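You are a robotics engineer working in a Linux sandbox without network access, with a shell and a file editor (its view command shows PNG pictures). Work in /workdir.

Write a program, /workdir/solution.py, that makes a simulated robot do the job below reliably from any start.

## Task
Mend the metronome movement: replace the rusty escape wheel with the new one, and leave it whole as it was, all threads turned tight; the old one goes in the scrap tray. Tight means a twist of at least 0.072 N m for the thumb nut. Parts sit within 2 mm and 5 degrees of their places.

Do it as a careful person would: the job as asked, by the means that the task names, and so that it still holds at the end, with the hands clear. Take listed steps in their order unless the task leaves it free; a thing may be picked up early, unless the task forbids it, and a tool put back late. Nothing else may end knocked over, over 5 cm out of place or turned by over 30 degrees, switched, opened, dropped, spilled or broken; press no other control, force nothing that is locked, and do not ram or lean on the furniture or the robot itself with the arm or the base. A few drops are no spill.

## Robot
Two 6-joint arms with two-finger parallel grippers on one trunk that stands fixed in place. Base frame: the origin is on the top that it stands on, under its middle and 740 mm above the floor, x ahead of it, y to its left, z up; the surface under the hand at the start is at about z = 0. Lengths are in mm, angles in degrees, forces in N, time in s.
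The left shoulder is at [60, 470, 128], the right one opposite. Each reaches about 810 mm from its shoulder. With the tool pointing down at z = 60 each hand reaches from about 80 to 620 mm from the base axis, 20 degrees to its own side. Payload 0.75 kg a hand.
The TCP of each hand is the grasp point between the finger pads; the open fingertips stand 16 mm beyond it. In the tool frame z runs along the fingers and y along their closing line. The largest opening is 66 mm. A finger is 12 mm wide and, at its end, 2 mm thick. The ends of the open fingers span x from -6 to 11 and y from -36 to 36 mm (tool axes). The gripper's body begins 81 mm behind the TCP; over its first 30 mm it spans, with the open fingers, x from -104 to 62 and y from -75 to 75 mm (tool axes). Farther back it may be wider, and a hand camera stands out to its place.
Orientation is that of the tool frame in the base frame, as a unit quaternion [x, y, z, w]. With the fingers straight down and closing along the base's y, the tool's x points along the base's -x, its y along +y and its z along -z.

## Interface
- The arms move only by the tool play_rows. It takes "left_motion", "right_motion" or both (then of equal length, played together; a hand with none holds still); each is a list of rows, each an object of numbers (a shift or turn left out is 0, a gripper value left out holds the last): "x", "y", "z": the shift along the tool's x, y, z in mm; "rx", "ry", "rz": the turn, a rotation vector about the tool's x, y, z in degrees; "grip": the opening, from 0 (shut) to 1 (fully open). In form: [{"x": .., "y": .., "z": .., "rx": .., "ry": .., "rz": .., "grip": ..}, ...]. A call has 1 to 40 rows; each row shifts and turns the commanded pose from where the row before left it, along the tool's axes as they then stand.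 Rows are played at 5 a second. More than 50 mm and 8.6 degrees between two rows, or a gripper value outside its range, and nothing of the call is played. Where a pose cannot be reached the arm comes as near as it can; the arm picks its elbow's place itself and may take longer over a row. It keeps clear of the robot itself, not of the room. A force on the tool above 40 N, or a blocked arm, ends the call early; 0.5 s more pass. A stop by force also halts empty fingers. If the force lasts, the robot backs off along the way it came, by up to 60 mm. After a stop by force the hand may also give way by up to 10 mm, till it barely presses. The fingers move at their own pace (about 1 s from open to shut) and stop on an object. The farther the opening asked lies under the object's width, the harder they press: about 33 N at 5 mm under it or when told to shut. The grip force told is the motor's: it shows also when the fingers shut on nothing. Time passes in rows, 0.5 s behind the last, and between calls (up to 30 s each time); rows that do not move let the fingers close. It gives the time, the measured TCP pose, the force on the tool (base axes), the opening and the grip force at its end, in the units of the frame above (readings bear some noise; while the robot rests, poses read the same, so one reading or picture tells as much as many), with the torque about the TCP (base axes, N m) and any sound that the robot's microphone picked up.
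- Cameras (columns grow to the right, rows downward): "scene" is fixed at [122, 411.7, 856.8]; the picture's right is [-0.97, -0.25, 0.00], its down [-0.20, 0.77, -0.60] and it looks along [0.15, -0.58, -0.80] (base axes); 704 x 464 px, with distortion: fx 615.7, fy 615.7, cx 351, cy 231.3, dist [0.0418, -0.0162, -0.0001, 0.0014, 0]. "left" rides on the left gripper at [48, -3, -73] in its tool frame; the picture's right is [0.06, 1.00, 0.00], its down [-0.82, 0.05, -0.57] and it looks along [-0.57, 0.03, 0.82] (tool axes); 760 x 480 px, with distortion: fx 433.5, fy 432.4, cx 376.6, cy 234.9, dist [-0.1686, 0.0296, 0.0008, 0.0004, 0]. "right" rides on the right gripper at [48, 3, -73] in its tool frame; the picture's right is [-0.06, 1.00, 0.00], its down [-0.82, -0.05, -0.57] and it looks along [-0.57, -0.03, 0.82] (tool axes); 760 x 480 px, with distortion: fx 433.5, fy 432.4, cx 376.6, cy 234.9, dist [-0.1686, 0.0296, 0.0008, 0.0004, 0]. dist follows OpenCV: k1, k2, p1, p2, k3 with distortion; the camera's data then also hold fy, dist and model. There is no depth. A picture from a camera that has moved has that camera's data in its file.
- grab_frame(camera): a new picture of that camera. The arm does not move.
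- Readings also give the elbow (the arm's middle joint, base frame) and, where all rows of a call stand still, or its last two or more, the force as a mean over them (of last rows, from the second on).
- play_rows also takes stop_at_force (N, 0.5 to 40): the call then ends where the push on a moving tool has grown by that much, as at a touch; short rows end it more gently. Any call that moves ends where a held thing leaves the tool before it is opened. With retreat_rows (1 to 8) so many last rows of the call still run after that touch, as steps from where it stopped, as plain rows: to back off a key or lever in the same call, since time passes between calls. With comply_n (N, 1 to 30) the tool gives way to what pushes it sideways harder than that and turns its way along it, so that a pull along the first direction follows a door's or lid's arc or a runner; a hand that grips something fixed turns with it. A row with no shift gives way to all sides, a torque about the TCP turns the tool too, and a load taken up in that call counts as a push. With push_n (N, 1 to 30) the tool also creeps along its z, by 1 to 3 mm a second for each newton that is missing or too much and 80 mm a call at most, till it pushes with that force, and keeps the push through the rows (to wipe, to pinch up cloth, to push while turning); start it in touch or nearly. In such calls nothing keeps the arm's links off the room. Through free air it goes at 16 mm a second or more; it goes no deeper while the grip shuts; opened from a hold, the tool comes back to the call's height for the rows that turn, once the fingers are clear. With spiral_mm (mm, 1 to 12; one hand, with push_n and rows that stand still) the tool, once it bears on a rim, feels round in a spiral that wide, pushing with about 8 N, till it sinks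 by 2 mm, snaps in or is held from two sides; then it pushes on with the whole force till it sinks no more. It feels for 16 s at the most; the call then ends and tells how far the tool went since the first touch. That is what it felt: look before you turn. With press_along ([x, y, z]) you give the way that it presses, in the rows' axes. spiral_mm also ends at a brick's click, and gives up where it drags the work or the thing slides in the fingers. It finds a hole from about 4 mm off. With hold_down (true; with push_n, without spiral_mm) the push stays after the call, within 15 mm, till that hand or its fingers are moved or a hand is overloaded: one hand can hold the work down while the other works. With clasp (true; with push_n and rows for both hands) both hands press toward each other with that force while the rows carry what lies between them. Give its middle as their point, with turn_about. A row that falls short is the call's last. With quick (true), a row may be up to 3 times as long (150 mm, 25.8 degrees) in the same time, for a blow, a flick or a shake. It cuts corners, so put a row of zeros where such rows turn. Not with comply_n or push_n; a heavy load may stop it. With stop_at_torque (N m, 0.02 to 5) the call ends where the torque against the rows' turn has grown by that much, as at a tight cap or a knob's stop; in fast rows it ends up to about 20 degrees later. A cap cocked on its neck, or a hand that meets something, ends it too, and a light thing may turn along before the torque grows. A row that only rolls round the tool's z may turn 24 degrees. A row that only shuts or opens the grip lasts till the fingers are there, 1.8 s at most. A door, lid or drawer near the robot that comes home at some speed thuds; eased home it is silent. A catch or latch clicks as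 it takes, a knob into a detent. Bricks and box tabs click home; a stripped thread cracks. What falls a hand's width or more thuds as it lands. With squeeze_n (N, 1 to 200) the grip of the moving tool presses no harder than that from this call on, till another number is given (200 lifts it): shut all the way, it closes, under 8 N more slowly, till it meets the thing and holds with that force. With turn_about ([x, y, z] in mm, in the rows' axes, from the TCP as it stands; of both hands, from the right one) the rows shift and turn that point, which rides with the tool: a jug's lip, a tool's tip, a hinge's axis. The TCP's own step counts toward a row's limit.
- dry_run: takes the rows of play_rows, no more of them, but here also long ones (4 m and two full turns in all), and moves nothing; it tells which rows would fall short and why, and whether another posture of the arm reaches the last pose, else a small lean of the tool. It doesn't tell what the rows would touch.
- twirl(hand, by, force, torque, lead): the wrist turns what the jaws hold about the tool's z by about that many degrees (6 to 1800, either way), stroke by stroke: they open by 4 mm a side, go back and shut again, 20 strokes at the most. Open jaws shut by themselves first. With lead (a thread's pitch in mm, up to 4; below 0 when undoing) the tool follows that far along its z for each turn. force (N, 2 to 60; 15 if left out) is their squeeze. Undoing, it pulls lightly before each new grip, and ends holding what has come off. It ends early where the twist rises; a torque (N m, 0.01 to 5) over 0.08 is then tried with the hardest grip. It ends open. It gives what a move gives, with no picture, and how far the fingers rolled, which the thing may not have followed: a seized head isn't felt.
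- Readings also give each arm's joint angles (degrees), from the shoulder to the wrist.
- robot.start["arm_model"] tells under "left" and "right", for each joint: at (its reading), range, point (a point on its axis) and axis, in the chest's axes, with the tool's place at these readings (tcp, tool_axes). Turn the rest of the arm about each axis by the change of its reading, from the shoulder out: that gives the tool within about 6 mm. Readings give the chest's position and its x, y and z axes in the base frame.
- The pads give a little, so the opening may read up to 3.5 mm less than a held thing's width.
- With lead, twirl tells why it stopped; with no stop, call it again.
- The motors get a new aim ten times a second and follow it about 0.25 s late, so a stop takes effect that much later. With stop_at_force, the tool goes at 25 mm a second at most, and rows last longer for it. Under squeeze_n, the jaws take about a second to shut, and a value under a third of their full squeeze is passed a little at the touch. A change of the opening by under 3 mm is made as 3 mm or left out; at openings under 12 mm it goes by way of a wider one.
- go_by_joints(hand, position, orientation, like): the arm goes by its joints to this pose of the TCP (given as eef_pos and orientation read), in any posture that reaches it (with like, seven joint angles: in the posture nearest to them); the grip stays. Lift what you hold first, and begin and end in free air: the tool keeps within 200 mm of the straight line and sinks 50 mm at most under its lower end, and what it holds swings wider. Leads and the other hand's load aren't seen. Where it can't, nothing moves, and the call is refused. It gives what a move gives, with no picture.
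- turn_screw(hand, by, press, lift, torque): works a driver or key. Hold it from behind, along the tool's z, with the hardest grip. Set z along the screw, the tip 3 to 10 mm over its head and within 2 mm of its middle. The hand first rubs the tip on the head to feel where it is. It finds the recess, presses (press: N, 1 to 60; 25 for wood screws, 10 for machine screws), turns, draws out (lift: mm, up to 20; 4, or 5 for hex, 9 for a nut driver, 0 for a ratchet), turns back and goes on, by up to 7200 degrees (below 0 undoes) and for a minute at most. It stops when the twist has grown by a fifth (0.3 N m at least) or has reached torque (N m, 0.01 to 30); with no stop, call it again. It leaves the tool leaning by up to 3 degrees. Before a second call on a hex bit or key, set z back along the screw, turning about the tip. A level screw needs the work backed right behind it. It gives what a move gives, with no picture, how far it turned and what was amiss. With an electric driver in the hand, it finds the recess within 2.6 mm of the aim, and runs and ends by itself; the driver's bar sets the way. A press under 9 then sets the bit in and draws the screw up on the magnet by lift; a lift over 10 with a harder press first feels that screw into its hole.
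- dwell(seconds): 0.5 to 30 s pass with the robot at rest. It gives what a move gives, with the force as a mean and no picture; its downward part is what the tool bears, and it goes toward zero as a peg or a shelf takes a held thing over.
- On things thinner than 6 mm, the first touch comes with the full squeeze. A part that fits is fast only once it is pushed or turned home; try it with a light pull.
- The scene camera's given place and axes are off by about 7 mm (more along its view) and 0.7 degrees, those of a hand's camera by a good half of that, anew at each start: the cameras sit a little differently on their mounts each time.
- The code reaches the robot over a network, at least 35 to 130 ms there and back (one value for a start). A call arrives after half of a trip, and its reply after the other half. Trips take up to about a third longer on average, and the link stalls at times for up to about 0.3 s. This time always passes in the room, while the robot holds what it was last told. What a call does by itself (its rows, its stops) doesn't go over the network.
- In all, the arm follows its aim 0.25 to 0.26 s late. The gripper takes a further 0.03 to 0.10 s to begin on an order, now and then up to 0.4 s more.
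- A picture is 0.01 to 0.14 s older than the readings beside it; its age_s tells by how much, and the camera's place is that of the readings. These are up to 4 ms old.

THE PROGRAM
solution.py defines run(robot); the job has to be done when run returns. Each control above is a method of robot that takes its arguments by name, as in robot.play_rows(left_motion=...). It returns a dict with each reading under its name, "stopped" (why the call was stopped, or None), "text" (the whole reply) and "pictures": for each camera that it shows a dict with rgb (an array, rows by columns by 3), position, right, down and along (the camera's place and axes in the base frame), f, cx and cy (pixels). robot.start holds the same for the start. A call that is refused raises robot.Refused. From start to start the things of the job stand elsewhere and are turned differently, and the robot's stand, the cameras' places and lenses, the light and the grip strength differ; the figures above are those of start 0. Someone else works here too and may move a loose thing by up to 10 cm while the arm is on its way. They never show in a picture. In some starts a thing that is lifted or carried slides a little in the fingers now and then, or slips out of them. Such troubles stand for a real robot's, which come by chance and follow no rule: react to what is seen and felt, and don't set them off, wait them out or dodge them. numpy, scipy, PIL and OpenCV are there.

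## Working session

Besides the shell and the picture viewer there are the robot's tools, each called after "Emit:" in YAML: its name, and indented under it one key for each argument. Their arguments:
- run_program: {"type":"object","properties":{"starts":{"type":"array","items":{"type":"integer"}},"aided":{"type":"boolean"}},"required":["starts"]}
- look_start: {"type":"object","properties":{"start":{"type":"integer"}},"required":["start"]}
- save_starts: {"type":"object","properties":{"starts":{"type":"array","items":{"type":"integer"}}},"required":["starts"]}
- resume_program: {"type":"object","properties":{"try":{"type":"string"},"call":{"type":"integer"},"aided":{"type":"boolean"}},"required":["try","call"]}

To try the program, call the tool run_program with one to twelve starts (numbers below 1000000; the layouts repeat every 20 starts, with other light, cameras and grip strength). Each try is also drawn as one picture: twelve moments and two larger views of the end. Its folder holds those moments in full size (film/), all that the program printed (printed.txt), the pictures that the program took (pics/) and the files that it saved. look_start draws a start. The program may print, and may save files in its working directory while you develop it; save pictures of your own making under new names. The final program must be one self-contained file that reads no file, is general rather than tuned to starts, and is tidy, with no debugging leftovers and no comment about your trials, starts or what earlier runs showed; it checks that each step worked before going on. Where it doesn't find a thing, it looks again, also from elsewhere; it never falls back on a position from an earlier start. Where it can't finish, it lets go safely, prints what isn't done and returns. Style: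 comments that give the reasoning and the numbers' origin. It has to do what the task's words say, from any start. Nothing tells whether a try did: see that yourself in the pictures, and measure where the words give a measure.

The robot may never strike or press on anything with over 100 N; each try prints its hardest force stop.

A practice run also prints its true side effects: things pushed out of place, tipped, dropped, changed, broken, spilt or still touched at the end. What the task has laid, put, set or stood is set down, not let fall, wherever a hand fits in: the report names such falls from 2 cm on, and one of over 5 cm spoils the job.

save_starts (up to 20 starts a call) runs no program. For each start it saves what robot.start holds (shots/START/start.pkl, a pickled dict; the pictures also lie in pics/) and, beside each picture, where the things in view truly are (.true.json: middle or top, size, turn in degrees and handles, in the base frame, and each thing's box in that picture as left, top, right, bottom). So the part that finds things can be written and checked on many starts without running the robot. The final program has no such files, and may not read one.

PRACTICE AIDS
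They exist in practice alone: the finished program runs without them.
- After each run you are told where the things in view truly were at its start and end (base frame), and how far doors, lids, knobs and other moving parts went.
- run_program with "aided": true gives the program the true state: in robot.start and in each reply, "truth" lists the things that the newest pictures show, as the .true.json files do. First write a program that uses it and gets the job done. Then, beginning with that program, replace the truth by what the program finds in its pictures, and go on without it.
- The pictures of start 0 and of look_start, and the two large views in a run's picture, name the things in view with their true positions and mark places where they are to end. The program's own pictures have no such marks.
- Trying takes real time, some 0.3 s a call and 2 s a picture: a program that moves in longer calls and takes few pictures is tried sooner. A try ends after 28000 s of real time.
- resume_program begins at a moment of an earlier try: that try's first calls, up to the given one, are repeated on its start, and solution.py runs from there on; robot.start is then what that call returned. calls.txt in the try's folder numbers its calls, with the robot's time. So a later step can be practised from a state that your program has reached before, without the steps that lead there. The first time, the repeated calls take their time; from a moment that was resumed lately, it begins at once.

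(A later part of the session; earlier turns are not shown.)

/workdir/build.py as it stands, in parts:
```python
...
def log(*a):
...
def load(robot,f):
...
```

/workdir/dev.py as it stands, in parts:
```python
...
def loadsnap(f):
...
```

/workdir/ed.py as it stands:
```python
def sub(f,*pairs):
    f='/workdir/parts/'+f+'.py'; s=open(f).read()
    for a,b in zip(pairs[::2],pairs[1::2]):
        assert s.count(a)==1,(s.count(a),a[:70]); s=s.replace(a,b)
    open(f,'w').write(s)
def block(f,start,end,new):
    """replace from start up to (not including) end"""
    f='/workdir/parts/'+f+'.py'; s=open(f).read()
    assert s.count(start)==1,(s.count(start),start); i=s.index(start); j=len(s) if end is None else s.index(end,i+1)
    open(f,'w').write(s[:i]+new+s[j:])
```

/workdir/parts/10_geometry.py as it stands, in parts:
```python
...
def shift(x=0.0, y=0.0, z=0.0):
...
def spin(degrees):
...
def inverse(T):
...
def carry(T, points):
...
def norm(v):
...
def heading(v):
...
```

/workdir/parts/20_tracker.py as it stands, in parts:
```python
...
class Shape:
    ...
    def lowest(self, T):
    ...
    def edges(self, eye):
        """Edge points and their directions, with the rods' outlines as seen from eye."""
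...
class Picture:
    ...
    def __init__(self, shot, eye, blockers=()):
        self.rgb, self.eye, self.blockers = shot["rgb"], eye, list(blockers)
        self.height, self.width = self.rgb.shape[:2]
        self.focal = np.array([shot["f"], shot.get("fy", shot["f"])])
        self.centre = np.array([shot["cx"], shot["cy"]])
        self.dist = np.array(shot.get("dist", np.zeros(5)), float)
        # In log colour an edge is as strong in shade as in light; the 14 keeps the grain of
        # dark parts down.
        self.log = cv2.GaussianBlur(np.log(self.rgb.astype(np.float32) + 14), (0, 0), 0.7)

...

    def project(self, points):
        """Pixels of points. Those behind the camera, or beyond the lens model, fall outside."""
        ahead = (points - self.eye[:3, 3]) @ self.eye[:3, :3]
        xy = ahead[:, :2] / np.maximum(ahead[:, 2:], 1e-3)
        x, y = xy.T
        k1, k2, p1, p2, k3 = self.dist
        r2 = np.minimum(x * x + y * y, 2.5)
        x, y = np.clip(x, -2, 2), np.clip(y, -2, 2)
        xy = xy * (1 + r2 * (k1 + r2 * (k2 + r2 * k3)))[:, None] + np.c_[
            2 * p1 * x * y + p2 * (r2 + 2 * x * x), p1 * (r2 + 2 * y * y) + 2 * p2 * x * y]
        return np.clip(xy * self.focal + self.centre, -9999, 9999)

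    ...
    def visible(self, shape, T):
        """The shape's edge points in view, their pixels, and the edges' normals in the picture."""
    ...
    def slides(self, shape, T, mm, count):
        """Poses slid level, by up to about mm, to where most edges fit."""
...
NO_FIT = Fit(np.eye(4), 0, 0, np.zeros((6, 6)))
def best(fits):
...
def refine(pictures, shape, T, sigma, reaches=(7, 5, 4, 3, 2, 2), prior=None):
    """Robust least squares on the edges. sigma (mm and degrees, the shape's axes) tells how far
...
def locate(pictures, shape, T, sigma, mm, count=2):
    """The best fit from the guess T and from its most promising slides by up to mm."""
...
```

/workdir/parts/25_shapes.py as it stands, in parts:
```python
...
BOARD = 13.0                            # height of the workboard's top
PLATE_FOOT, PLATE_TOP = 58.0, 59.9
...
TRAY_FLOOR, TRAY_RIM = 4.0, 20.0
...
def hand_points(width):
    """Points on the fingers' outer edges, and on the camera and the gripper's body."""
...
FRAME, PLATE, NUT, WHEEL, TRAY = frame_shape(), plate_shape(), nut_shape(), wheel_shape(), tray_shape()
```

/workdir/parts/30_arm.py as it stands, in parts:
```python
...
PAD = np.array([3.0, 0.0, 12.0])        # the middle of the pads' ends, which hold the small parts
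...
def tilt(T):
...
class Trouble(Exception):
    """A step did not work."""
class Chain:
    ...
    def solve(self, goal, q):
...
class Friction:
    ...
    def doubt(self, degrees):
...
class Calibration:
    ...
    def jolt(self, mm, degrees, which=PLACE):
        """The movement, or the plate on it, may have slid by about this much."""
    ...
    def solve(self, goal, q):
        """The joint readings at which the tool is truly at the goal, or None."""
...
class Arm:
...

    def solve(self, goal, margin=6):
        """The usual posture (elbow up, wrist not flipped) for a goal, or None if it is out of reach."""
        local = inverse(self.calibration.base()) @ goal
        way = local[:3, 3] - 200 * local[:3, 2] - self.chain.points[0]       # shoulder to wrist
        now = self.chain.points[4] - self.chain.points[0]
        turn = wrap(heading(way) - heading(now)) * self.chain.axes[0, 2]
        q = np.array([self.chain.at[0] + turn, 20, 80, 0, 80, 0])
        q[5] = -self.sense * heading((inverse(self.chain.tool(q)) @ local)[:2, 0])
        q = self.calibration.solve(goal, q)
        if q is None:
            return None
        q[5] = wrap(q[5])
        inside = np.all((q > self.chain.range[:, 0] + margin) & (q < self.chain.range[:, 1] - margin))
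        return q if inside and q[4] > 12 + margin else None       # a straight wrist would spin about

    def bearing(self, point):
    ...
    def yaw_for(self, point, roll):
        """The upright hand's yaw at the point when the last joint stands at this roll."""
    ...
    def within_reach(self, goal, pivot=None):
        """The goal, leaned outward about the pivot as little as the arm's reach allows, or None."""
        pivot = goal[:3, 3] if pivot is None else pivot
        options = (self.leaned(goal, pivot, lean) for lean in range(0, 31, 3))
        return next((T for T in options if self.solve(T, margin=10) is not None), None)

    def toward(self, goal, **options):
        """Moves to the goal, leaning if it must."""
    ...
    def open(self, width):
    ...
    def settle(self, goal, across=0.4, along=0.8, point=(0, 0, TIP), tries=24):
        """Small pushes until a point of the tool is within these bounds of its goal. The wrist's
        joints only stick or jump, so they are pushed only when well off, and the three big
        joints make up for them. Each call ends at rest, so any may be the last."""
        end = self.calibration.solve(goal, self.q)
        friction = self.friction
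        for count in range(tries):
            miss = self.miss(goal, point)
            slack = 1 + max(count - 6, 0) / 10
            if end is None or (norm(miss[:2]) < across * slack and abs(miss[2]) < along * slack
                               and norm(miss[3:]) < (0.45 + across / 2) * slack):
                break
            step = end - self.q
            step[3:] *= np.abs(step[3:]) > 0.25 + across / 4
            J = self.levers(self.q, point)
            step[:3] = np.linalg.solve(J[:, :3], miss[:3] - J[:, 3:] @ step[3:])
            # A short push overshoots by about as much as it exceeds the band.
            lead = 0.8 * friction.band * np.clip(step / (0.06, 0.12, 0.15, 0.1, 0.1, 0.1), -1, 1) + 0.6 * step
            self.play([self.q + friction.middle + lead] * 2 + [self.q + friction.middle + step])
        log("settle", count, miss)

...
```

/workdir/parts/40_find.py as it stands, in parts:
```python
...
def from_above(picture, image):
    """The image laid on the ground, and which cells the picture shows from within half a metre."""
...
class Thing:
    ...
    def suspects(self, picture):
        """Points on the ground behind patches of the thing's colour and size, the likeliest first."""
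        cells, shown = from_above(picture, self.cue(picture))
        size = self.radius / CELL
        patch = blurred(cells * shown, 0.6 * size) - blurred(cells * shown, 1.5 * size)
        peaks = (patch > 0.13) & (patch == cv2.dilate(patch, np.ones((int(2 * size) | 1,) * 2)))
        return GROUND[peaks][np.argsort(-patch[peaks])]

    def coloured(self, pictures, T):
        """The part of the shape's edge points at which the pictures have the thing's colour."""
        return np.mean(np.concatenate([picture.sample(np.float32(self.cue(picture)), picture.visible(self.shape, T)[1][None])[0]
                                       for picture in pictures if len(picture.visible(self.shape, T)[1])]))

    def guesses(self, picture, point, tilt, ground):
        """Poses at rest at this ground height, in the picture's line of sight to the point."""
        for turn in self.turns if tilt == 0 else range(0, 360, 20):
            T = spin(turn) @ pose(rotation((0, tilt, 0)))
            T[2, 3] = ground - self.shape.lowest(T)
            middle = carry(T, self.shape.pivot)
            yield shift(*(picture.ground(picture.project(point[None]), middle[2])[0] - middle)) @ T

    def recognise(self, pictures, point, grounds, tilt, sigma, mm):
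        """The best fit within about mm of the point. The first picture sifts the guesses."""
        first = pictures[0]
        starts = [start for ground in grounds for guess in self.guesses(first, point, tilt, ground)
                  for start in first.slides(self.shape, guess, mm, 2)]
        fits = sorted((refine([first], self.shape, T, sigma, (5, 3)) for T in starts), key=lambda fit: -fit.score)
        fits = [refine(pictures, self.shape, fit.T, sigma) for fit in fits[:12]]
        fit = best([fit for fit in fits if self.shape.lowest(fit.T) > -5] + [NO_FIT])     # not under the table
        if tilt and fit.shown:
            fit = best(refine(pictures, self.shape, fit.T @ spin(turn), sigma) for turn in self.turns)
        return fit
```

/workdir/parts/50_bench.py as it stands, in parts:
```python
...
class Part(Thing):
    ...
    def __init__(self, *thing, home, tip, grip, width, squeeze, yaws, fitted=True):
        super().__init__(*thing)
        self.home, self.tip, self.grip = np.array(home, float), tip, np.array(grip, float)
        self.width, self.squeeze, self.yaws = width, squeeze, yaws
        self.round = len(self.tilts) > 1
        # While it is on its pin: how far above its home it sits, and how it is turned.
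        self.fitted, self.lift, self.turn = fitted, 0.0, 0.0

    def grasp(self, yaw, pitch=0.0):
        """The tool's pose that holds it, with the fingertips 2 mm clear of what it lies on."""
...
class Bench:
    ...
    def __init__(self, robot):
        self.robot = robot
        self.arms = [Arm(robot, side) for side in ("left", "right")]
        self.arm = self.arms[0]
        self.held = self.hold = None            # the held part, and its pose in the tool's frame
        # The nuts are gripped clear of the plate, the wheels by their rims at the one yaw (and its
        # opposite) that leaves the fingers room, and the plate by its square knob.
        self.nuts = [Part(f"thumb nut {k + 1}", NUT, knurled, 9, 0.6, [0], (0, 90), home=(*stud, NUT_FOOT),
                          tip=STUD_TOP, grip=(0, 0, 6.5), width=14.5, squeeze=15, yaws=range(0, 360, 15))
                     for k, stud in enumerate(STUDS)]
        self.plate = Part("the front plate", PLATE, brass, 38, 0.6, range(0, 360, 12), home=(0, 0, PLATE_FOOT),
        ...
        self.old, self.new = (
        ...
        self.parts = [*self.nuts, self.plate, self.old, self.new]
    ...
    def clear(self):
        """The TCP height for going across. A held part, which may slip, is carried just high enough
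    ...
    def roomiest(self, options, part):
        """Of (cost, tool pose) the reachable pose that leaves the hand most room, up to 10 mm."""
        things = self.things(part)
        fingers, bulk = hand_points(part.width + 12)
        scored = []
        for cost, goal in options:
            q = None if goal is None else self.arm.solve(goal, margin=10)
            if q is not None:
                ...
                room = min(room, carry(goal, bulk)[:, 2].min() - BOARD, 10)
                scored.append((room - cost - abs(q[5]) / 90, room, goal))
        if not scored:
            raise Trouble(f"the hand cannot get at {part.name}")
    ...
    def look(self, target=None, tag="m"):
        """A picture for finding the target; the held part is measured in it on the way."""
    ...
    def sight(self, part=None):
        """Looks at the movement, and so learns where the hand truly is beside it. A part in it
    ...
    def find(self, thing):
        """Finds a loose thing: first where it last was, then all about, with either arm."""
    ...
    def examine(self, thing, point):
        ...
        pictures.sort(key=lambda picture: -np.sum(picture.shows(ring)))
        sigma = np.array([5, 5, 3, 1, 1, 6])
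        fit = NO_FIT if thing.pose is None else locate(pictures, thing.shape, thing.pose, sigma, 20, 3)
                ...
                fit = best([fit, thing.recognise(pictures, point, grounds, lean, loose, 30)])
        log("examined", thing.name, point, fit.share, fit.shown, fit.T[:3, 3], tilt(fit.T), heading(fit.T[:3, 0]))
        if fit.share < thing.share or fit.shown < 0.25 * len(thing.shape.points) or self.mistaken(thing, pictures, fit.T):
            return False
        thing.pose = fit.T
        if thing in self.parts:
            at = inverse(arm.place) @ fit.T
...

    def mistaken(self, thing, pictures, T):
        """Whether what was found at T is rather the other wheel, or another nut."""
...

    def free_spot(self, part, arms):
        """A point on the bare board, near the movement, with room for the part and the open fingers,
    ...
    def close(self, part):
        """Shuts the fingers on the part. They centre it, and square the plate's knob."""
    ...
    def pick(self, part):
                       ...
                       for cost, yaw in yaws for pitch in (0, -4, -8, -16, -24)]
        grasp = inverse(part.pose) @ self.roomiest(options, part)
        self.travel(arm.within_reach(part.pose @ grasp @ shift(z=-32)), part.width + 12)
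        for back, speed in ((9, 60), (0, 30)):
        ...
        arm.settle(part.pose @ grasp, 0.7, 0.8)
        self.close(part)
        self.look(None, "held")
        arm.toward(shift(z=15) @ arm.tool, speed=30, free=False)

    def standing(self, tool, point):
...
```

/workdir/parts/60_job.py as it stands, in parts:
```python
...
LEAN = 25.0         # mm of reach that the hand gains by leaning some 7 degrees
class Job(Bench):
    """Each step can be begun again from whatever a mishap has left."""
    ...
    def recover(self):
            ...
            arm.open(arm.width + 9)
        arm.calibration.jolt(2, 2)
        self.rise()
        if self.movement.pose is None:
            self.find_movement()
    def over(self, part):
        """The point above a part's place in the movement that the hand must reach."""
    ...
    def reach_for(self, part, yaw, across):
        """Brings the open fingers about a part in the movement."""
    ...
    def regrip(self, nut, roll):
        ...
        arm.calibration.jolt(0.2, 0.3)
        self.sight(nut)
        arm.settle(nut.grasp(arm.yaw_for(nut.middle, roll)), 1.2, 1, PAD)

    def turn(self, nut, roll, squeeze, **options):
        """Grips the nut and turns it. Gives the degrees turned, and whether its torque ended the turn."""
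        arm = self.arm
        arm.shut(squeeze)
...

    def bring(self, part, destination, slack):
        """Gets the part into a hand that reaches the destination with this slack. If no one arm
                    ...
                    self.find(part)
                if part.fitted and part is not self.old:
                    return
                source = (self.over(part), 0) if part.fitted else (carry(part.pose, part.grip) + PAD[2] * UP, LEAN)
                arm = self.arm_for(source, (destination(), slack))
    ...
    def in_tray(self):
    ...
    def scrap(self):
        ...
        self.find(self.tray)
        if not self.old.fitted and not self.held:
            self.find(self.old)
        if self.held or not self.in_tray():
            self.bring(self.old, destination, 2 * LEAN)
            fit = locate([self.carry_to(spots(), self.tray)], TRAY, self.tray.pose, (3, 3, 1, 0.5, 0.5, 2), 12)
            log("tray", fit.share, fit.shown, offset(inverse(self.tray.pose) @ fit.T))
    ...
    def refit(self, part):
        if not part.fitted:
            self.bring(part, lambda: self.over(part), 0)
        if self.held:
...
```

```bash
cd /workdir
cat > v.py <<'E'
from ed import *
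sub('30_arm','def solve(self, goal, margin=6):','def solve(self, goal, margin=10):',
'''        inside = np.all((q > self.chain.range[:, 0] + margin) & (q < self.chain.range[:, 1] - margin))
        return q if inside and q[4] > 12 + margin else None       # a straight wrist would spin about
''','''        # A straight elbow cannot be steered, and a straight wrist would spin about.
        inside = np.all((q > self.chain.range[:, 0] + margin) & (q < self.chain.range[:, 1] - margin))
        return q if inside and q[2] > 2.7 * margin and q[4] > 12 + margin else None
''','self.solve(T, margin=10)','self.solve(T)',
'''        friction = self.friction
        for count in range(tries):
            miss = self.miss(goal, point)
''','''        friction, nearest = self.friction, np.inf
        for count in range(tries):
            miss = self.miss(goal, point)
            nearest = min(nearest, max(norm(miss[:2]) - across, abs(miss[2]) - along))
            if count == 8 and nearest > 1.8:
                raise Trouble("something is in the hand's way")
''')
sub('20_tracker','''        self.rgb, self.eye, self.blockers = shot["rgb"], eye, list(blockers)
''','''        self.rgb, self.eye, self.blockers, self.masks = shot["rgb"], eye, list(blockers), {}
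''','''    def project(self''','''    def mask(self, cue):
        if cue not in self.masks:
            self.masks[cue] = np.float32(cue(self))
        return self.masks[cue]

    def project(self''')
block('40_find','    def coloured(','    def guesses','''    def coloured(self, pictures, T):
        """The part of the shape's edge points at which the pictures have the thing's colour."""
        values = [picture.mask(self.cue)[v, u] for picture in pictures
                  for u, v in picture.visible(self.shape, T)[1].round().astype(int)]
        return np.sum(values) / max(len(values), 1)

    def credible(self, pictures, fit):
        """Enough of it is in view, it is not under the table, and it has its colour."""
        return (fit.shown > 0.2 * len(self.shape.points) * len(pictures) and self.shape.lowest(fit.T) > -5
                and self.coloured(pictures, fit.T) > 0.3)

''')
block('40_find','    def recognise(',None,'''    def recognise(self, pictures, point, grounds, tilt, sigma, mm):
        """The best fit within about mm of the point. The first picture sifts the guesses."""
        first = pictures[0]
        starts = [start for ground in grounds for guess in self.guesses(first, point, tilt, ground)
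                  for start in first.slides(self.shape, guess, mm, 3)]
        fits = [refine([first], self.shape, T, sigma, (5, 3)) for T in starts if self.coloured([first], T) > 0.2]
        fits = [refine(pictures, self.shape, fit.T, sigma) for fit in sorted(fits, key=lambda fit: -fit.score)[:12]]
        fit = best([fit for fit in fits if self.credible(pictures, fit)] + [NO_FIT])
        if tilt and fit.shown:
            fit = best(refine(pictures, self.shape, fit.T @ spin(turn), sigma) for turn in self.turns)
        return fit
''')
sub('40_find','from_above(picture, self.cue(picture))','from_above(picture, picture.mask(self.cue))')
block('50_bench','        sigma = np.array([5, 5, 3, 1, 1, 6])','        thing.pose = fit.T\n        if thing in','''        fit = self.identify(thing, pictures, point)
        log("examined", thing.name, point, fit.share, fit.shown, fit.T[:3, 3], tilt(fit.T), heading(fit.T[:3, 0]), thing.coloured(pictures, fit.T))
        others = [nut for nut in self.nuts if nut is not thing] if thing in self.nuts else []
        if fit.share < thing.share or any(norm(nut.middle - carry(fit.T, NUT.pivot)) < 9 for nut in others):
            return False
''')
block('50_bench','    def mistaken(','    def free_spot','''    def identify(self, thing, pictures, point):
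        """The best fit of the thing near the point: as it last lay, or in any way that it can lie, on
        the board, the table, the tray's floor or a level of the movement."""
        upright, toppled = (5, 5, 2, 0.5, 0.5, 6), (5, 5, 3, 8, 8, 6)
        grounds = [BOARD, 0, BOARD + TRAY_FLOOR] + [30, 45, PLATE_TOP] * (norm((point - self.around)[:2]) < 80)
        fit = NO_FIT
        if thing.pose is not None:
            fit = locate(pictures, thing.shape, thing.pose, upright if tilt(thing.pose) < 3 else toppled, 20, 3)
            fit = fit if thing.credible(pictures, fit) else NO_FIT
        for lean in thing.tilts:
            # A wheel's disc alone, the wrong way up, matches up to 0.7 of the edges.
            if fit.share < (0.72 if len(thing.tilts) > 1 else thing.share + 0.1):
                fit = best([fit, thing.recognise(pictures, point, grounds, lean, toppled if lean else upright, 30)])
        return fit

''')
sub('50_bench','grip=(0, 0, 6.5)','grip=(0, 0, 8)','self.arm.solve(goal, margin=10)','self.arm.solve(goal)',
'hand_points(part.width + 12)','hand_points(part.width + 9)','shift(z=-32)), part.width + 12)','shift(z=-32)), part.width + 9)',
'''                scored.append((room - cost - abs(q[5]) / 90, room, goal))
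''','''                if room > -1:
                    scored.append((room - cost - abs(q[5]) / 90, room, goal))
''',
'''        self.fitted, self.lift, self.turn = fitted, 0.0, 0.0
''','''        self.fitted, self.lift, self.turn = fitted, 0.0, 0.0
        self.failed = []                    # directions of the fingers' closing line in picks that failed
''',
'''        grasp = inverse(part.pose) @ self.roomiest(options, part)
''','''        # What spoilt a pick may be something unknown, such as a peg, so the next try comes from elsewhere.
        goal = self.roomiest([(cost + sum(8 * (T[:3, 1] @ line) ** 4 for line in part.failed), T) for cost, T in options], part)
        part.failed.append(goal[:3, 1])
        grasp = inverse(part.pose) @ goal
''',
'''        self.close(part)
        self.look(None, "held")
        arm.toward(shift(z=15)''','''        self.close(part)
        part.failed.clear()
        self.look(None, "held")
        arm.toward(shift(z=15)''')
sub('60_job','''        arm.calibration.jolt(2, 2)
''','''        arm.calibration.jolt(2, 2)
        arm.friction.doubt(0.3)
''','''        self.sight(nut)
        arm.settle(nut.grasp(arm.yaw_for(nut.middle, roll)), 1.2, 1, PAD)
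''','''        self.sight(nut)
        yaw = arm.yaw_for(nut.middle, roll)
        if norm(arm.miss(nut.grasp(yaw), PAD)[:2]) > 4:         # a sideways move might push the nut
            self.reach_for(nut, yaw, 1.2)
        arm.settle(nut.grasp(yaw), 1.2, 1, PAD)
''',
'def bring(self, part, destination, slack):','def bring(self, part, destination, slack, there):',
'''                if part.fitted and part is not self.old:
                    return
''','''                if there():
                    return
''',
'''        if not self.old.fitted and not self.held:
            self.find(self.old)
        if self.held or not self.in_tray():
            self.bring(self.old, destination, 2 * LEAN)
''','''        self.bring(self.old, destination, 2 * LEAN, self.in_tray)
        if self.held:
''',
'self.bring(part, lambda: self.over(part), 0)','self.bring(part, lambda: self.over(part), 0, lambda: part.fitted)')
E
python v.py && python build.py && cat > t5.py <<'E'
# replays every logged "examined" through identify, with the tray as the only other blocker
from dev import *
import re
class R: pass
r=R(); r.start=pickle.load(open('shots/4/start.pkl','rb')); j=Job(r)
names={t.name:t for t in j.parts+[j.tray]}
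for run in sys.argv[1:]:
    ns=[]; tray=None; out=[]
    for l in open(f'runs/{run}/log.txt'):
        m=re.match(r'snap (\d+) examine',l)
        if m: ns.append(int(m[1]))
        if l.startswith('examined'):
            name=re.match(r'examined (.*?) \[',l)[1]; pt=np.array(re.findall(r'\[(.*?)\]',l)[0].split(),float)
            ps=[loadsnap(glob.glob(f'runs/{run}/s{n:03d}_*')[0]) for n in ns]; ns=[]
            t=names[name]; t.pose=None; j.around=carry(ps[0].place,FRAME.pivot)
            for p in ps: p.blockers+=[(FRAME,p.place)]+([(TRAY,tray)] if tray is not None and t is not j.tray else [])
            f=j.identify(t,ps,pt)
            if t is j.tray: tray=f.T
            out.append(f"{ps[0].file[-15:-12]} {name.split()[1][:3]} {f.share:.2f}/{f.shown}/c{t.coloured(ps,f.T):.2f} {f.T[:3,3].round().astype(int)} t{tilt(f.T):.0f}" if f.shown else f"{ps[0].file[-15:-12]} -")
    print(run,re.sub(' +',' ','; '.join(out)))
E
time (python t5.py 028_start4 > a.txt & python t5.py 028_start26 028_start20 > b.txt; wait); cat a.txt b.txt
```

```text
028_start4 008 scr 0.68/622/c0.98 [388 -63 13] t0; 011 new 0.77/636/c0.55 [269 -22 14] t0; 070 scr 0.71/660/c1.00 [389 -64 12] t0; 077 scr 0.70/615/c0.96 [388 -63 12] t1; 079 rus 0.50/534/c0.45 [407 -99 40] t157; 082 rus 0.51/591/c0.38 [ 343 -128 21] t71; 084 rus 0.55/580/c0.36 [ 316 -123 21] t67; 092 rus 0.45/504/c0.38 [ 348 -128 2] t59; 095 rus 0.39/650/c0.63 [ 434 -199 16] t75; 097 rus 0.38/637/c0.50 [ 334 -264 29] t73; 099 -; 102 scr 0.58/660/c0.85 [389 -72 16] t1; 104 -; 107 rus 0.46/648/c0.68 [ 441 -208 22] t80; 109 -; 111 new 0.57/624/c0.56 [270 -27 12] t0; 116 new 0.73/622/c0.65 [270 -23 13] t0; 124 fro 0.87/1073/c0.42 [369 273 13] t0; 136 nut 0.87/136/c1.00 [234 138 13] t0; 150 nut 0.79/136/c0.93 [290 167 13] t0; 164 nut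 0.87/136/c0.99 [231 95 13] t0; 182 scr 0.70/660/c0.98 [389 -63 13] t0; 184 -; 186 rus 0.49/566/c0.52 [411 -99 3] t0; 191 rus 0.52/500/c0.62 [ 408 -105 2] t0; 199 scr 0.59/660/c0.84 [392 -73 16] t1; 201 rus 0.50/518/c0.62 [ 418 -104 43] t174; 203 rus 0.49/375/c0.60 [ 414 -113 39] t157; 211 scr 0.56/660/c0.85 [389 -78 16] t1; 213 rus 0.63/314/c0.62 [ 412 -116 38] t163
028_start26 008 scr 0.70/621/c0.97 [387 -60 12] t0; 012 new 0.65/597/c0.72 [191 -84 3] t65; 069 scr 0.72/660/c0.95 [387 -60 12] t0; 076 rus 0.64/620/c0.66 [374 -38 17] t0; 078 new 0.66/578/c0.73 [191 -85 2] t67; 085 new 0.70/628/c0.51 [326 181 13] t0; 093 fro 0.51/1039/c0.44 [365 277 12] t0; 105 nut 0.80/136/c1.00 [229 144 13] t0; 119 nut 0.75/136/c1.00 [286 171 12] t0; 133 nut 0.76/136/c1.00 [230 100 13] t0; 152 scr 0.70/660/c0.96 [388 -60 12] t1; 154 rus 0.64/620/c0.66 [375 -39 15] t0
028_start20 014 scr 0.59/660/c0.76 [ 388 -177 16] t1; 017 new 0.76/625/c0.71 [191 -65 0] t0; 091 scr 0.50/660/c0.86 [ 388 -177 13] t0; 098 rus 0.72/621/c0.66 [ 382 -175 17] t0; 100 new 0.75/627/c0.70 [192 -65 0] t0; 108 fro 0.89/1005/c0.42 [426 -59 12] t0; 120 nut 0.80/136/c0.91 [232 -94 13] t0; 135 nut 0.83/136/c0.92 [ 308 -128 12] t0; 149 nut 0.81/136/c0.90 [234 -47 13] t0; 169 scr 0.59/660/c0.82 [ 388 -177 16] t1; 171 rus 0.71/621/c0.65 [ 383 -174 16] t0
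real	2m1.667s
user	3m14.761s
sys	0m0.232s
```

```bash
cd /workdir && ls && wc -l parts/*.py && cat build.py
```

```text
a.txt
an1.py
an2.py
an3.py
b.txt
ba0.py
base.py
build.py
calib.py
ck.py
dev.py
ed.py
exp1.py
exp2.py
exp_id.py
expc.py
expd.py
fits0.pkl
fits1.pkl
id1.py
id2.py
id3.py
id4.py
id5.py
kin.py
lg
model0.py
mont.py
mounts.pkl
old
parts
pics
plt.py
runs
shots
show.py
sm
solution.py
start0
t1.py
t2.py
t3.py
t4.py
t5.py
v.png
v.py
vis.py
wm.py
   82 parts/10_geometry.py
  267 parts/20_tracker.py
  107 parts/25_shapes.py
  459 parts/30_arm.py
  118 parts/40_find.py
  451 parts/50_bench.py
  330 parts/60_job.py
 1814 total
import glob,sys
LOG='''

_log=[]
def log(*a):
    with np.printoptions(precision=2,suppress=True,linewidth=200):
        s=' '.join(str(round(x,3) if isinstance(x,float) else x) for x in a)
    open('log.txt','a').write(s+'\\n')
def odd(reply):
    return [l for l in reply['text'].split('\\n') if l and not l.startswith(('left_','right_','chest','t:','left joints','right joints'))] or ''
def keep(name,obj):
    import pickle
    pickle.dump(obj,open(name+'.pkl','wb'))
_n=[0]
def snap(job,pic,tag='m'):
    a=job.arm; _n[0]+=1
    keep('s%03d_%s'%(_n[0],tag),dict(png=cv2.imencode('.png',pic.rgb,[cv2.IMWRITE_PNG_COMPRESSION,1])[1],focal=pic.focal,centre=pic.centre,dist=pic.dist,eye=pic.eye,tool=a.tool,place=a.place,w=a.width,q=a.q,side=a.side,hold=getattr(job,'hold',None) if job.held else None,held=job.held.name if job.held else None)); log('snap',_n[0],tag); return pic
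def checkpoint(job,tag):
    import pickle
    names={id(v):k for k,v in globals().items() if (isinstance(v,type) and v.__module__==__name__) or isinstance(v,Shape) or k in ('brass','red','rust','knurled')}
    names[id(job.robot)]='robot'
    class P(pickle.Pickler):
        def persistent_id(self,o): return names.get(id(o))
    P(open('ck_'+tag+'.pkl','wb')).dump(job); log('CHECKPOINT',tag,'t',job.arm.reply['t'])
def load(robot,f):
    import pickle
    class U(pickle.Unpickler):
        def persistent_load(self,k): return robot if k=='robot' else globals()[k]
    return U(open('/workdir/runs/'+f+'.pkl','rb')).load()
'''
src=''.join(open(f).read() for f in sorted(glob.glob('parts/[0-8]*.py')))+LOG+''.join(open(f).read() for f in sys.argv[1:])
open('solution.py','w').write(src)
compile(src,'solution.py','exec')
```

```bash
cd /workdir && cat parts/00*.py parts/10_geometry.py parts/20_tracker.py 2>/dev/null
```

```text
from functools import cached_property

import cv2
import numpy as np
from scipy.spatial import ConvexHull
from scipy.spatial.transform import Rotation


# --------------------------------------------------------------------------------------
# Rigid poses: 4 x 4 matrices, lengths in mm, angles in degrees.
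# --------------------------------------------------------------------------------------

UP = np.array([0.0, 0.0, 1.0])


def rotation(vector):
    return Rotation.from_rotvec(np.array(vector, float), degrees=True).as_matrix()


def rotvec(matrix):
    return Rotation.from_matrix(matrix).as_rotvec(degrees=True)


def pose(R=None, p=(0, 0, 0)):
    T = np.eye(4)
    if R is not None:
        T[:3, :3] = R
    T[:3, 3] = p
    return T


def shift(x=0.0, y=0.0, z=0.0):
    return pose(None, (x, y, z))


def spin(degrees):
    return pose(rotation((0, 0, degrees)))


def inverse(T):
    return pose(T[:3, :3].T, -T[:3, :3].T @ T[:3, 3])


def carry(T, points):
    return np.asarray(points, float) @ T[:3, :3].T + T[:3, 3]


def nudge(step, pivot=(0, 0, 0)):
    """The pose that turns by step[3:] about the pivot and then shifts by step[:3]."""
    R = rotation(step[3:])
    return pose(R, np.asarray(step[:3]) + pivot - R @ np.asarray(pivot, float))


def offset(T, pivot=(0, 0, 0)):
    """The inverse of nudge."""
    return np.r_[carry(T, pivot) - pivot, rotvec(T[:3, :3])]


def unit(v):
    v = np.asarray(v, float)
    return v / np.maximum(np.linalg.norm(v, axis=-1, keepdims=True), 1e-9)


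def norm(v):
    return float(np.linalg.norm(v))


def angle_between(a, b):
    return float(np.degrees(np.arccos(np.clip(unit(a) @ unit(b), -1, 1))))


def swing(a, b):
    """The smallest rotation that takes direction a to direction b."""
    return rotation(unit(np.cross(a, b)) * angle_between(a, b))


def heading(v):
    return float(np.degrees(np.arctan2(v[1], v[0])))


def wrap(degrees, period=360.0):
    return (degrees + period / 2) % period - period / 2


# --------------------------------------------------------------------------------------
# Seeing: a wire model of a thing is laid over the edges in a picture.
# --------------------------------------------------------------------------------------

class Shape:
    """A wire model: points along its edges, upright rods, and convex solids that hide things."""

    STEP = 1.2          # mm between edge points: some 5 px at working distance

    def __init__(self, pivot=(0, 0, 0)):
        self.pivot = np.array(pivot, float)
        self.steps = [nudge(0.01 * e, self.pivot) for e in np.eye(6)]
        self.points = np.zeros((0, 3))
        self.tangents = np.zeros((0, 3))
        self.rods = []
        self.solids = []
        self.corners = np.zeros((0, 3))

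    def add(self, points, tangents):
        self.points = np.vstack([self.points, points])
        self.tangents = np.vstack([self.tangents, np.broadcast_to(unit(tangents), points.shape)])
        return self

    def line(self, a, b, step=STEP):
        a, b = np.array(a, float), np.array(b, float)
        n = max(1, int(norm(b - a) / step))
        return self.add(a + np.outer((np.arange(n) + 1.0) / (n + 1), b - a), b - a)

    def outline(self, corners, z, step=STEP):
        for a, b in zip(corners, corners[1:] + corners[:1]):
            self.line((*a, z), (*b, z), step)
        return self

    def circle(self, x, y, r, z):
        a = np.linspace(0, 2 * np.pi, max(12, int(2 * np.pi * r / self.STEP)), endpoint=False)
        return self.add(np.c_[x + r * np.cos(a), y + r * np.sin(a), z + 0 * a],
                        np.c_[-np.sin(a), np.cos(a), 0 * a])

    def solid(self, corners):
        self.solids.append(np.unique(ConvexHull(corners).equations.round(6), axis=0))
        self.corners = np.vstack([self.corners, corners])
        return self

    def prism(self, corners, z0, z1, step=STEP):
        for c in corners:
            self.line((*c, z0), (*c, z1), step)
        self.solid([(*c, z) for c in corners for z in (z0, z1)])
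        return self.outline(corners, z0, step).outline(corners, z1, step)

    def cylinder(self, x, y, r, z0, z1, rims=(0, 1)):
        a = np.radians(np.arange(0, 360, 30))
        self.solid([(x + r * np.cos(t), y + r * np.sin(t), z) for t in a for z in (z0, z1)])
        self.rods.append((x, y, r, z0, z1))
        for k in rims:
            self.circle(x, y, r, (z0, z1)[k])
        return self

    def joined(self, other, T):
        """This shape with another one that stands upright in it, at the pose T."""
        both = Shape(self.pivot).add(self.points, self.tangents)
        both.add(carry(T, other.points), other.tangents @ T[:3, :3].T)
        both.rods = self.rods + [(*carry(T, (x, y, 0))[:2], r, z0 + T[2, 3], z1 + T[2, 3])
                                 for x, y, r, z0, z1 in other.rods]
        both.solids = self.solids + [planes @ inverse(T) for planes in other.solids]
        both.corners = np.vstack([self.corners, carry(T, other.corners)])
        return both

    def lowest(self, T):
        return carry(T, self.corners)[:, 2].min()

    def distance(self, points):
        """About how near the points come to the solids."""
        return min((points @ planes[:, :3].T + planes[:, 3]).max(axis=1).min() for planes in self.solids)

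    def edges(self, eye):
        """Edge points and their directions, with the rods' outlines as seen from eye."""
        points = [self.points]
        for x, y, r, z0, z1 in self.rods:
            to_eye = eye[:2] - (x, y)
            if norm(to_eye) > 3 * r:
                z = np.linspace(z0, z1, int((z1 - z0) / self.STEP) + 2)[1:-1]
                for side in (-1, 1):
                    a = np.radians(heading(to_eye)) + side * np.arccos(r / norm(to_eye))
                    points.append(np.c_[x + r * np.cos(a) + 0 * z, y + r * np.sin(a) + 0 * z, z])
        points = np.vstack(points)
        return points, np.vstack([self.tangents, np.tile(UP, (len(points) - len(self.points), 1))])

    def hides(self, points, eye, margin):
        """Which points lie, seen from eye, behind a solid grown by margin."""
        hidden = np.zeros(len(points), bool)
        for planes in self.solids:
            height = points @ planes[:, :3].T + planes[:, 3] - margin
            rate = (eye - points) @ planes[:, :3].T
            with np.errstate(divide="ignore", invalid="ignore"):
                cut = -height / rate
            enter = np.where(rate < 0, cut, 0).max(axis=1)
            leave = np.where(rate > 0, cut, 1).min(axis=1)
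            hidden |= np.maximum(enter, 0) < np.minimum(leave, 1)
        return hidden


class Picture:
    """A picture, its camera's pose (eye), and the shapes and poses of what may block the view."""

    EDGE = 0.022        # the least change of log colour per pixel that counts as an edge

    def __init__(self, shot, eye, blockers=()):
        self.rgb, self.eye, self.blockers, self.masks = shot["rgb"], eye, list(blockers), {}
        self.height, self.width = self.rgb.shape[:2]
        self.focal = np.array([shot["f"], shot.get("fy", shot["f"])])
        self.centre = np.array([shot["cx"], shot["cy"]])
        self.dist = np.array(shot.get("dist", np.zeros(5)), float)
        # In log colour an edge is as strong in shade as in light; the 14 keeps the grain of
        # dark parts down.
        self.log = cv2.GaussianBlur(np.log(self.rgb.astype(np.float32) + 14), (0, 0), 0.7)

    @cached_property
    def tensor(self):
        """The products xx, xy and yy of the picture's gradients."""
        gx, gy = (cv2.Sobel(self.log, cv2.CV_32F, *d) / 8 for d in ((1, 0), (0, 1)))
        return [v.mean(axis=2) for v in (gx * gx, gx * gy, gy * gy)]

    @cached_property
    def directions(self):
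        """Cosine and sine of twice the edges' angle, so that an edge's two senses count alike."""
        xx, xy, yy = self.tensor
        return [cv2.GaussianBlur(v / (xx + yy + (2 * self.EDGE) ** 2), (0, 0), 1.2) for v in (xx - yy, 2 * xy)]

    def mask(self, cue):
        if cue not in self.masks:
            self.masks[cue] = np.float32(cue(self))
        return self.masks[cue]

    def project(self, points):
        """Pixels of points. Those behind the camera, or beyond the lens model, fall outside."""
        ahead = (points - self.eye[:3, 3]) @ self.eye[:3, :3]
        xy = ahead[:, :2] / np.maximum(ahead[:, 2:], 1e-3)
        x, y = xy.T
        k1, k2, p1, p2, k3 = self.dist
        r2 = np.minimum(x * x + y * y, 2.5)
        x, y = np.clip(x, -2, 2), np.clip(y, -2, 2)
        xy = xy * (1 + r2 * (k1 + r2 * (k2 + r2 * k3)))[:, None] + np.c_[
            2 * p1 * x * y + p2 * (r2 + 2 * x * x), p1 * (r2 + 2 * y * y) + 2 * p2 * x * y]
        return np.clip(xy * self.focal + self.centre, -9999, 9999)

    def ground(self, pixels, height):
        """The points at this height that the pixels show."""
        K = np.diag([*self.focal, 1.0])
        K[:2, 2] = self.centre
        xy = cv2.undistortPointsIter(np.array(pixels, float).reshape(-1, 1, 2), K, self.dist, None,
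                                     None, (cv2.TERM_CRITERIA_COUNT, 20, 0))[:, 0]
        rays = np.c_[xy, np.ones(len(xy))] @ self.eye[:3, :3].T
        return self.eye[:3, 3] + rays * (height - self.eye[2, 3]) / np.minimum(rays[:, 2:], -0.05)

    def shows(self, points):
        pixels = self.project(points)
        shown = np.all((pixels > 4) & (pixels < (self.width - 5, self.height - 5)), axis=1)
        for shape, T in self.blockers:
            back = inverse(T)
            shown[shown] = ~shape.hides(carry(back, points[shown]), carry(back, self.eye[:3, 3]), 0.3)
        return shown

    @staticmethod
    def sample(image, pixels):
        pixels = pixels.astype(np.float32)
        return cv2.remap(image, pixels[..., 0], pixels[..., 1], cv2.INTER_LINEAR,
                         borderMode=cv2.BORDER_REPLICATE)

    def visible(self, shape, T):
        """The shape's edge points in view, their pixels, and the edges' normals in the picture."""
        eye = carry(inverse(T), self.eye[:3, 3])
        points, tangents = shape.edges(eye)
        keep = self.shows(carry(T, points))
        keep &= np.abs(np.sum(tangents * unit(points - eye), axis=1)) < 0.96     # not end-on
        keep[keep] = ~shape.hides(points[keep], eye, -0.15)
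        points, tangents = points[keep], tangents[keep]
        pixels = self.project(carry(T, points))
        along = unit(self.project(carry(T, points + 0.1 * tangents)) - pixels)
        return points, pixels, along[:, ::-1] * (1, -1)

    def nearest_edges(self, pixels, normals, reach):
        """How far along its normal each point's edge lies, and how strong it is (0 to 1)."""
        line = pixels[:, None] + np.arange(-reach - 2, reach + 3)[None, :, None] * normals[:, None]
        along = (normals[:, ::-1] * (1, -1))[:, None]
        colour = sum(self.sample(self.log, line + k * along) for k in (-1.5, 0, 1.5)) / 3
        s = np.sqrt(np.mean((colour[:, 2:] - colour[:, :-2]) ** 2, axis=2)) / 2
        left, mid, right = s[:, :-2], s[:, 1:-1], s[:, 2:]
        steps = np.arange(-reach, reach + 1)
        worth = ((mid >= left) & (mid > right) & (mid > self.EDGE)) * mid / (mid + 4 * self.EDGE)
        worth = worth * np.exp(-0.5 * (steps / (0.6 * reach)) ** 2)
        best = worth.argmax(axis=1)
        a, b, c = (v[np.arange(len(s)), best] for v in (left, mid, right))
        fine = np.clip(0.5 * (a - c) / np.minimum(a - 2 * b + c, -1e-6), -0.5, 0.5)
        return steps[best] + fine, (worth.max(axis=1) > 0) * b / (b + 2 * self.EDGE)

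    def measure(self, shape, T, reach):
        """A row for each edge point in view: the pixels to its edge, that edge's strength, and the
        pixels by which the point moves for each mm and degree of the shape."""
        points, pixels, normals = self.visible(shape, T)
        if len(points) == 0:
            return np.zeros((0, 8))
        moved = (self.project(carry(T @ step, points)) for step in shape.steps)
        slopes = [np.sum((m - pixels) * normals, axis=1) / 0.01 for m in moved]
        return np.transpose([*self.nearest_edges(pixels, normals, reach), *slopes])

    def slides(self, shape, T, mm, count):
        """Poses slid level, by up to about mm, to where most edges fit."""
        _, pixels, normals = self.visible(shape, T)
        if len(pixels) < 8:
            return []
        pivot = carry(T, shape.pivot)
        radius = int(mm * self.focal[0] / norm(pivot - self.eye[:3, 3])) + 1
        cos2, sin2 = (np.pad(v, radius) for v in self.directions)
        score = np.zeros((2 * radius + 1,) * 2, np.float32)
        for (u, v), (a, b) in zip(pixels.round().astype(int), normals):
            window = np.s_[v:v + 2 * radius + 1, u:u + 2 * radius + 1]
            score += cos2[window] * float(a * a - b * b) + sin2[window] * float(2 * a * b)
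        peaks = np.argwhere(score == cv2.dilate(score, np.ones((7, 7))))
        peaks = peaks[np.argsort(-score[tuple(peaks.T)])[:count], ::-1] - radius
        ends = self.ground(pixels.mean(axis=0) + np.vstack([(0, 0), peaks]), pivot[2])
        return [shift(*(end - ends[0])) @ T for end in ends[1:]]


class Fit:
    """A shape's pose, and how well the pictures bear it out."""

    def __init__(self, T, matched, shown, info):
        self.T, self.matched, self.shown, self.info = T, matched, shown, info
        self.share = matched / max(shown, 1)
        self.score = matched - 0.3 * shown      # by chance, about 0.3 of the points find an edge


NO_FIT = Fit(np.eye(4), 0, 0, np.zeros((6, 6)))


def best(fits):
    return max(fits, key=lambda fit: fit.score)


def refine(pictures, shape, T, sigma, reaches=(7, 5, 4, 3, 2, 2), prior=None):
    """Robust least squares on the edges. sigma (mm and degrees, the shape's axes) tells how far
    the shape may be from the prior pose."""
    prior = T if prior is None else prior
    stiffness = np.diag(1 / np.asarray(sigma, float) ** 2)
    for reach in reaches:
        table = np.vstack([picture.measure(shape, T, reach) for picture in pictures])
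        if len(table) < 8:
            return Fit(T, 0, len(table), np.zeros((6, 6)))
        gap, strength, J = table[:, 0], table[:, 1], table[:, 2:]
        away = offset(inverse(prior) @ T, shape.pivot)
        step = np.zeros(6)
        for width in (reach, 0.6 * reach, 0.4 * reach, 0.4 * reach):
            miss = gap - J @ step
            # Neighbouring points err alike, so each counts as if it scattered by 1.5 px.
            weight = strength / (1 + (miss / width) ** 2) ** 2 / 1.5 ** 2
            info = J.T @ (J * weight[:, None])
            step = np.linalg.solve(info + stiffness, J.T @ (weight * gap) - stiffness @ away)
        T = T @ nudge(step, shape.pivot)
    return Fit(T, float(np.sum((strength > 0) * np.exp(-0.5 * (miss / 0.9) ** 2))), len(table), info)


def locate(pictures, shape, T, sigma, mm, count=2):
    """The best fit from the guess T and from its most promising slides by up to mm."""
    starts = [T] + pictures[0].slides(shape, T, mm, count)
    return best(refine(pictures, shape, start, sigma) for start in starts)
```

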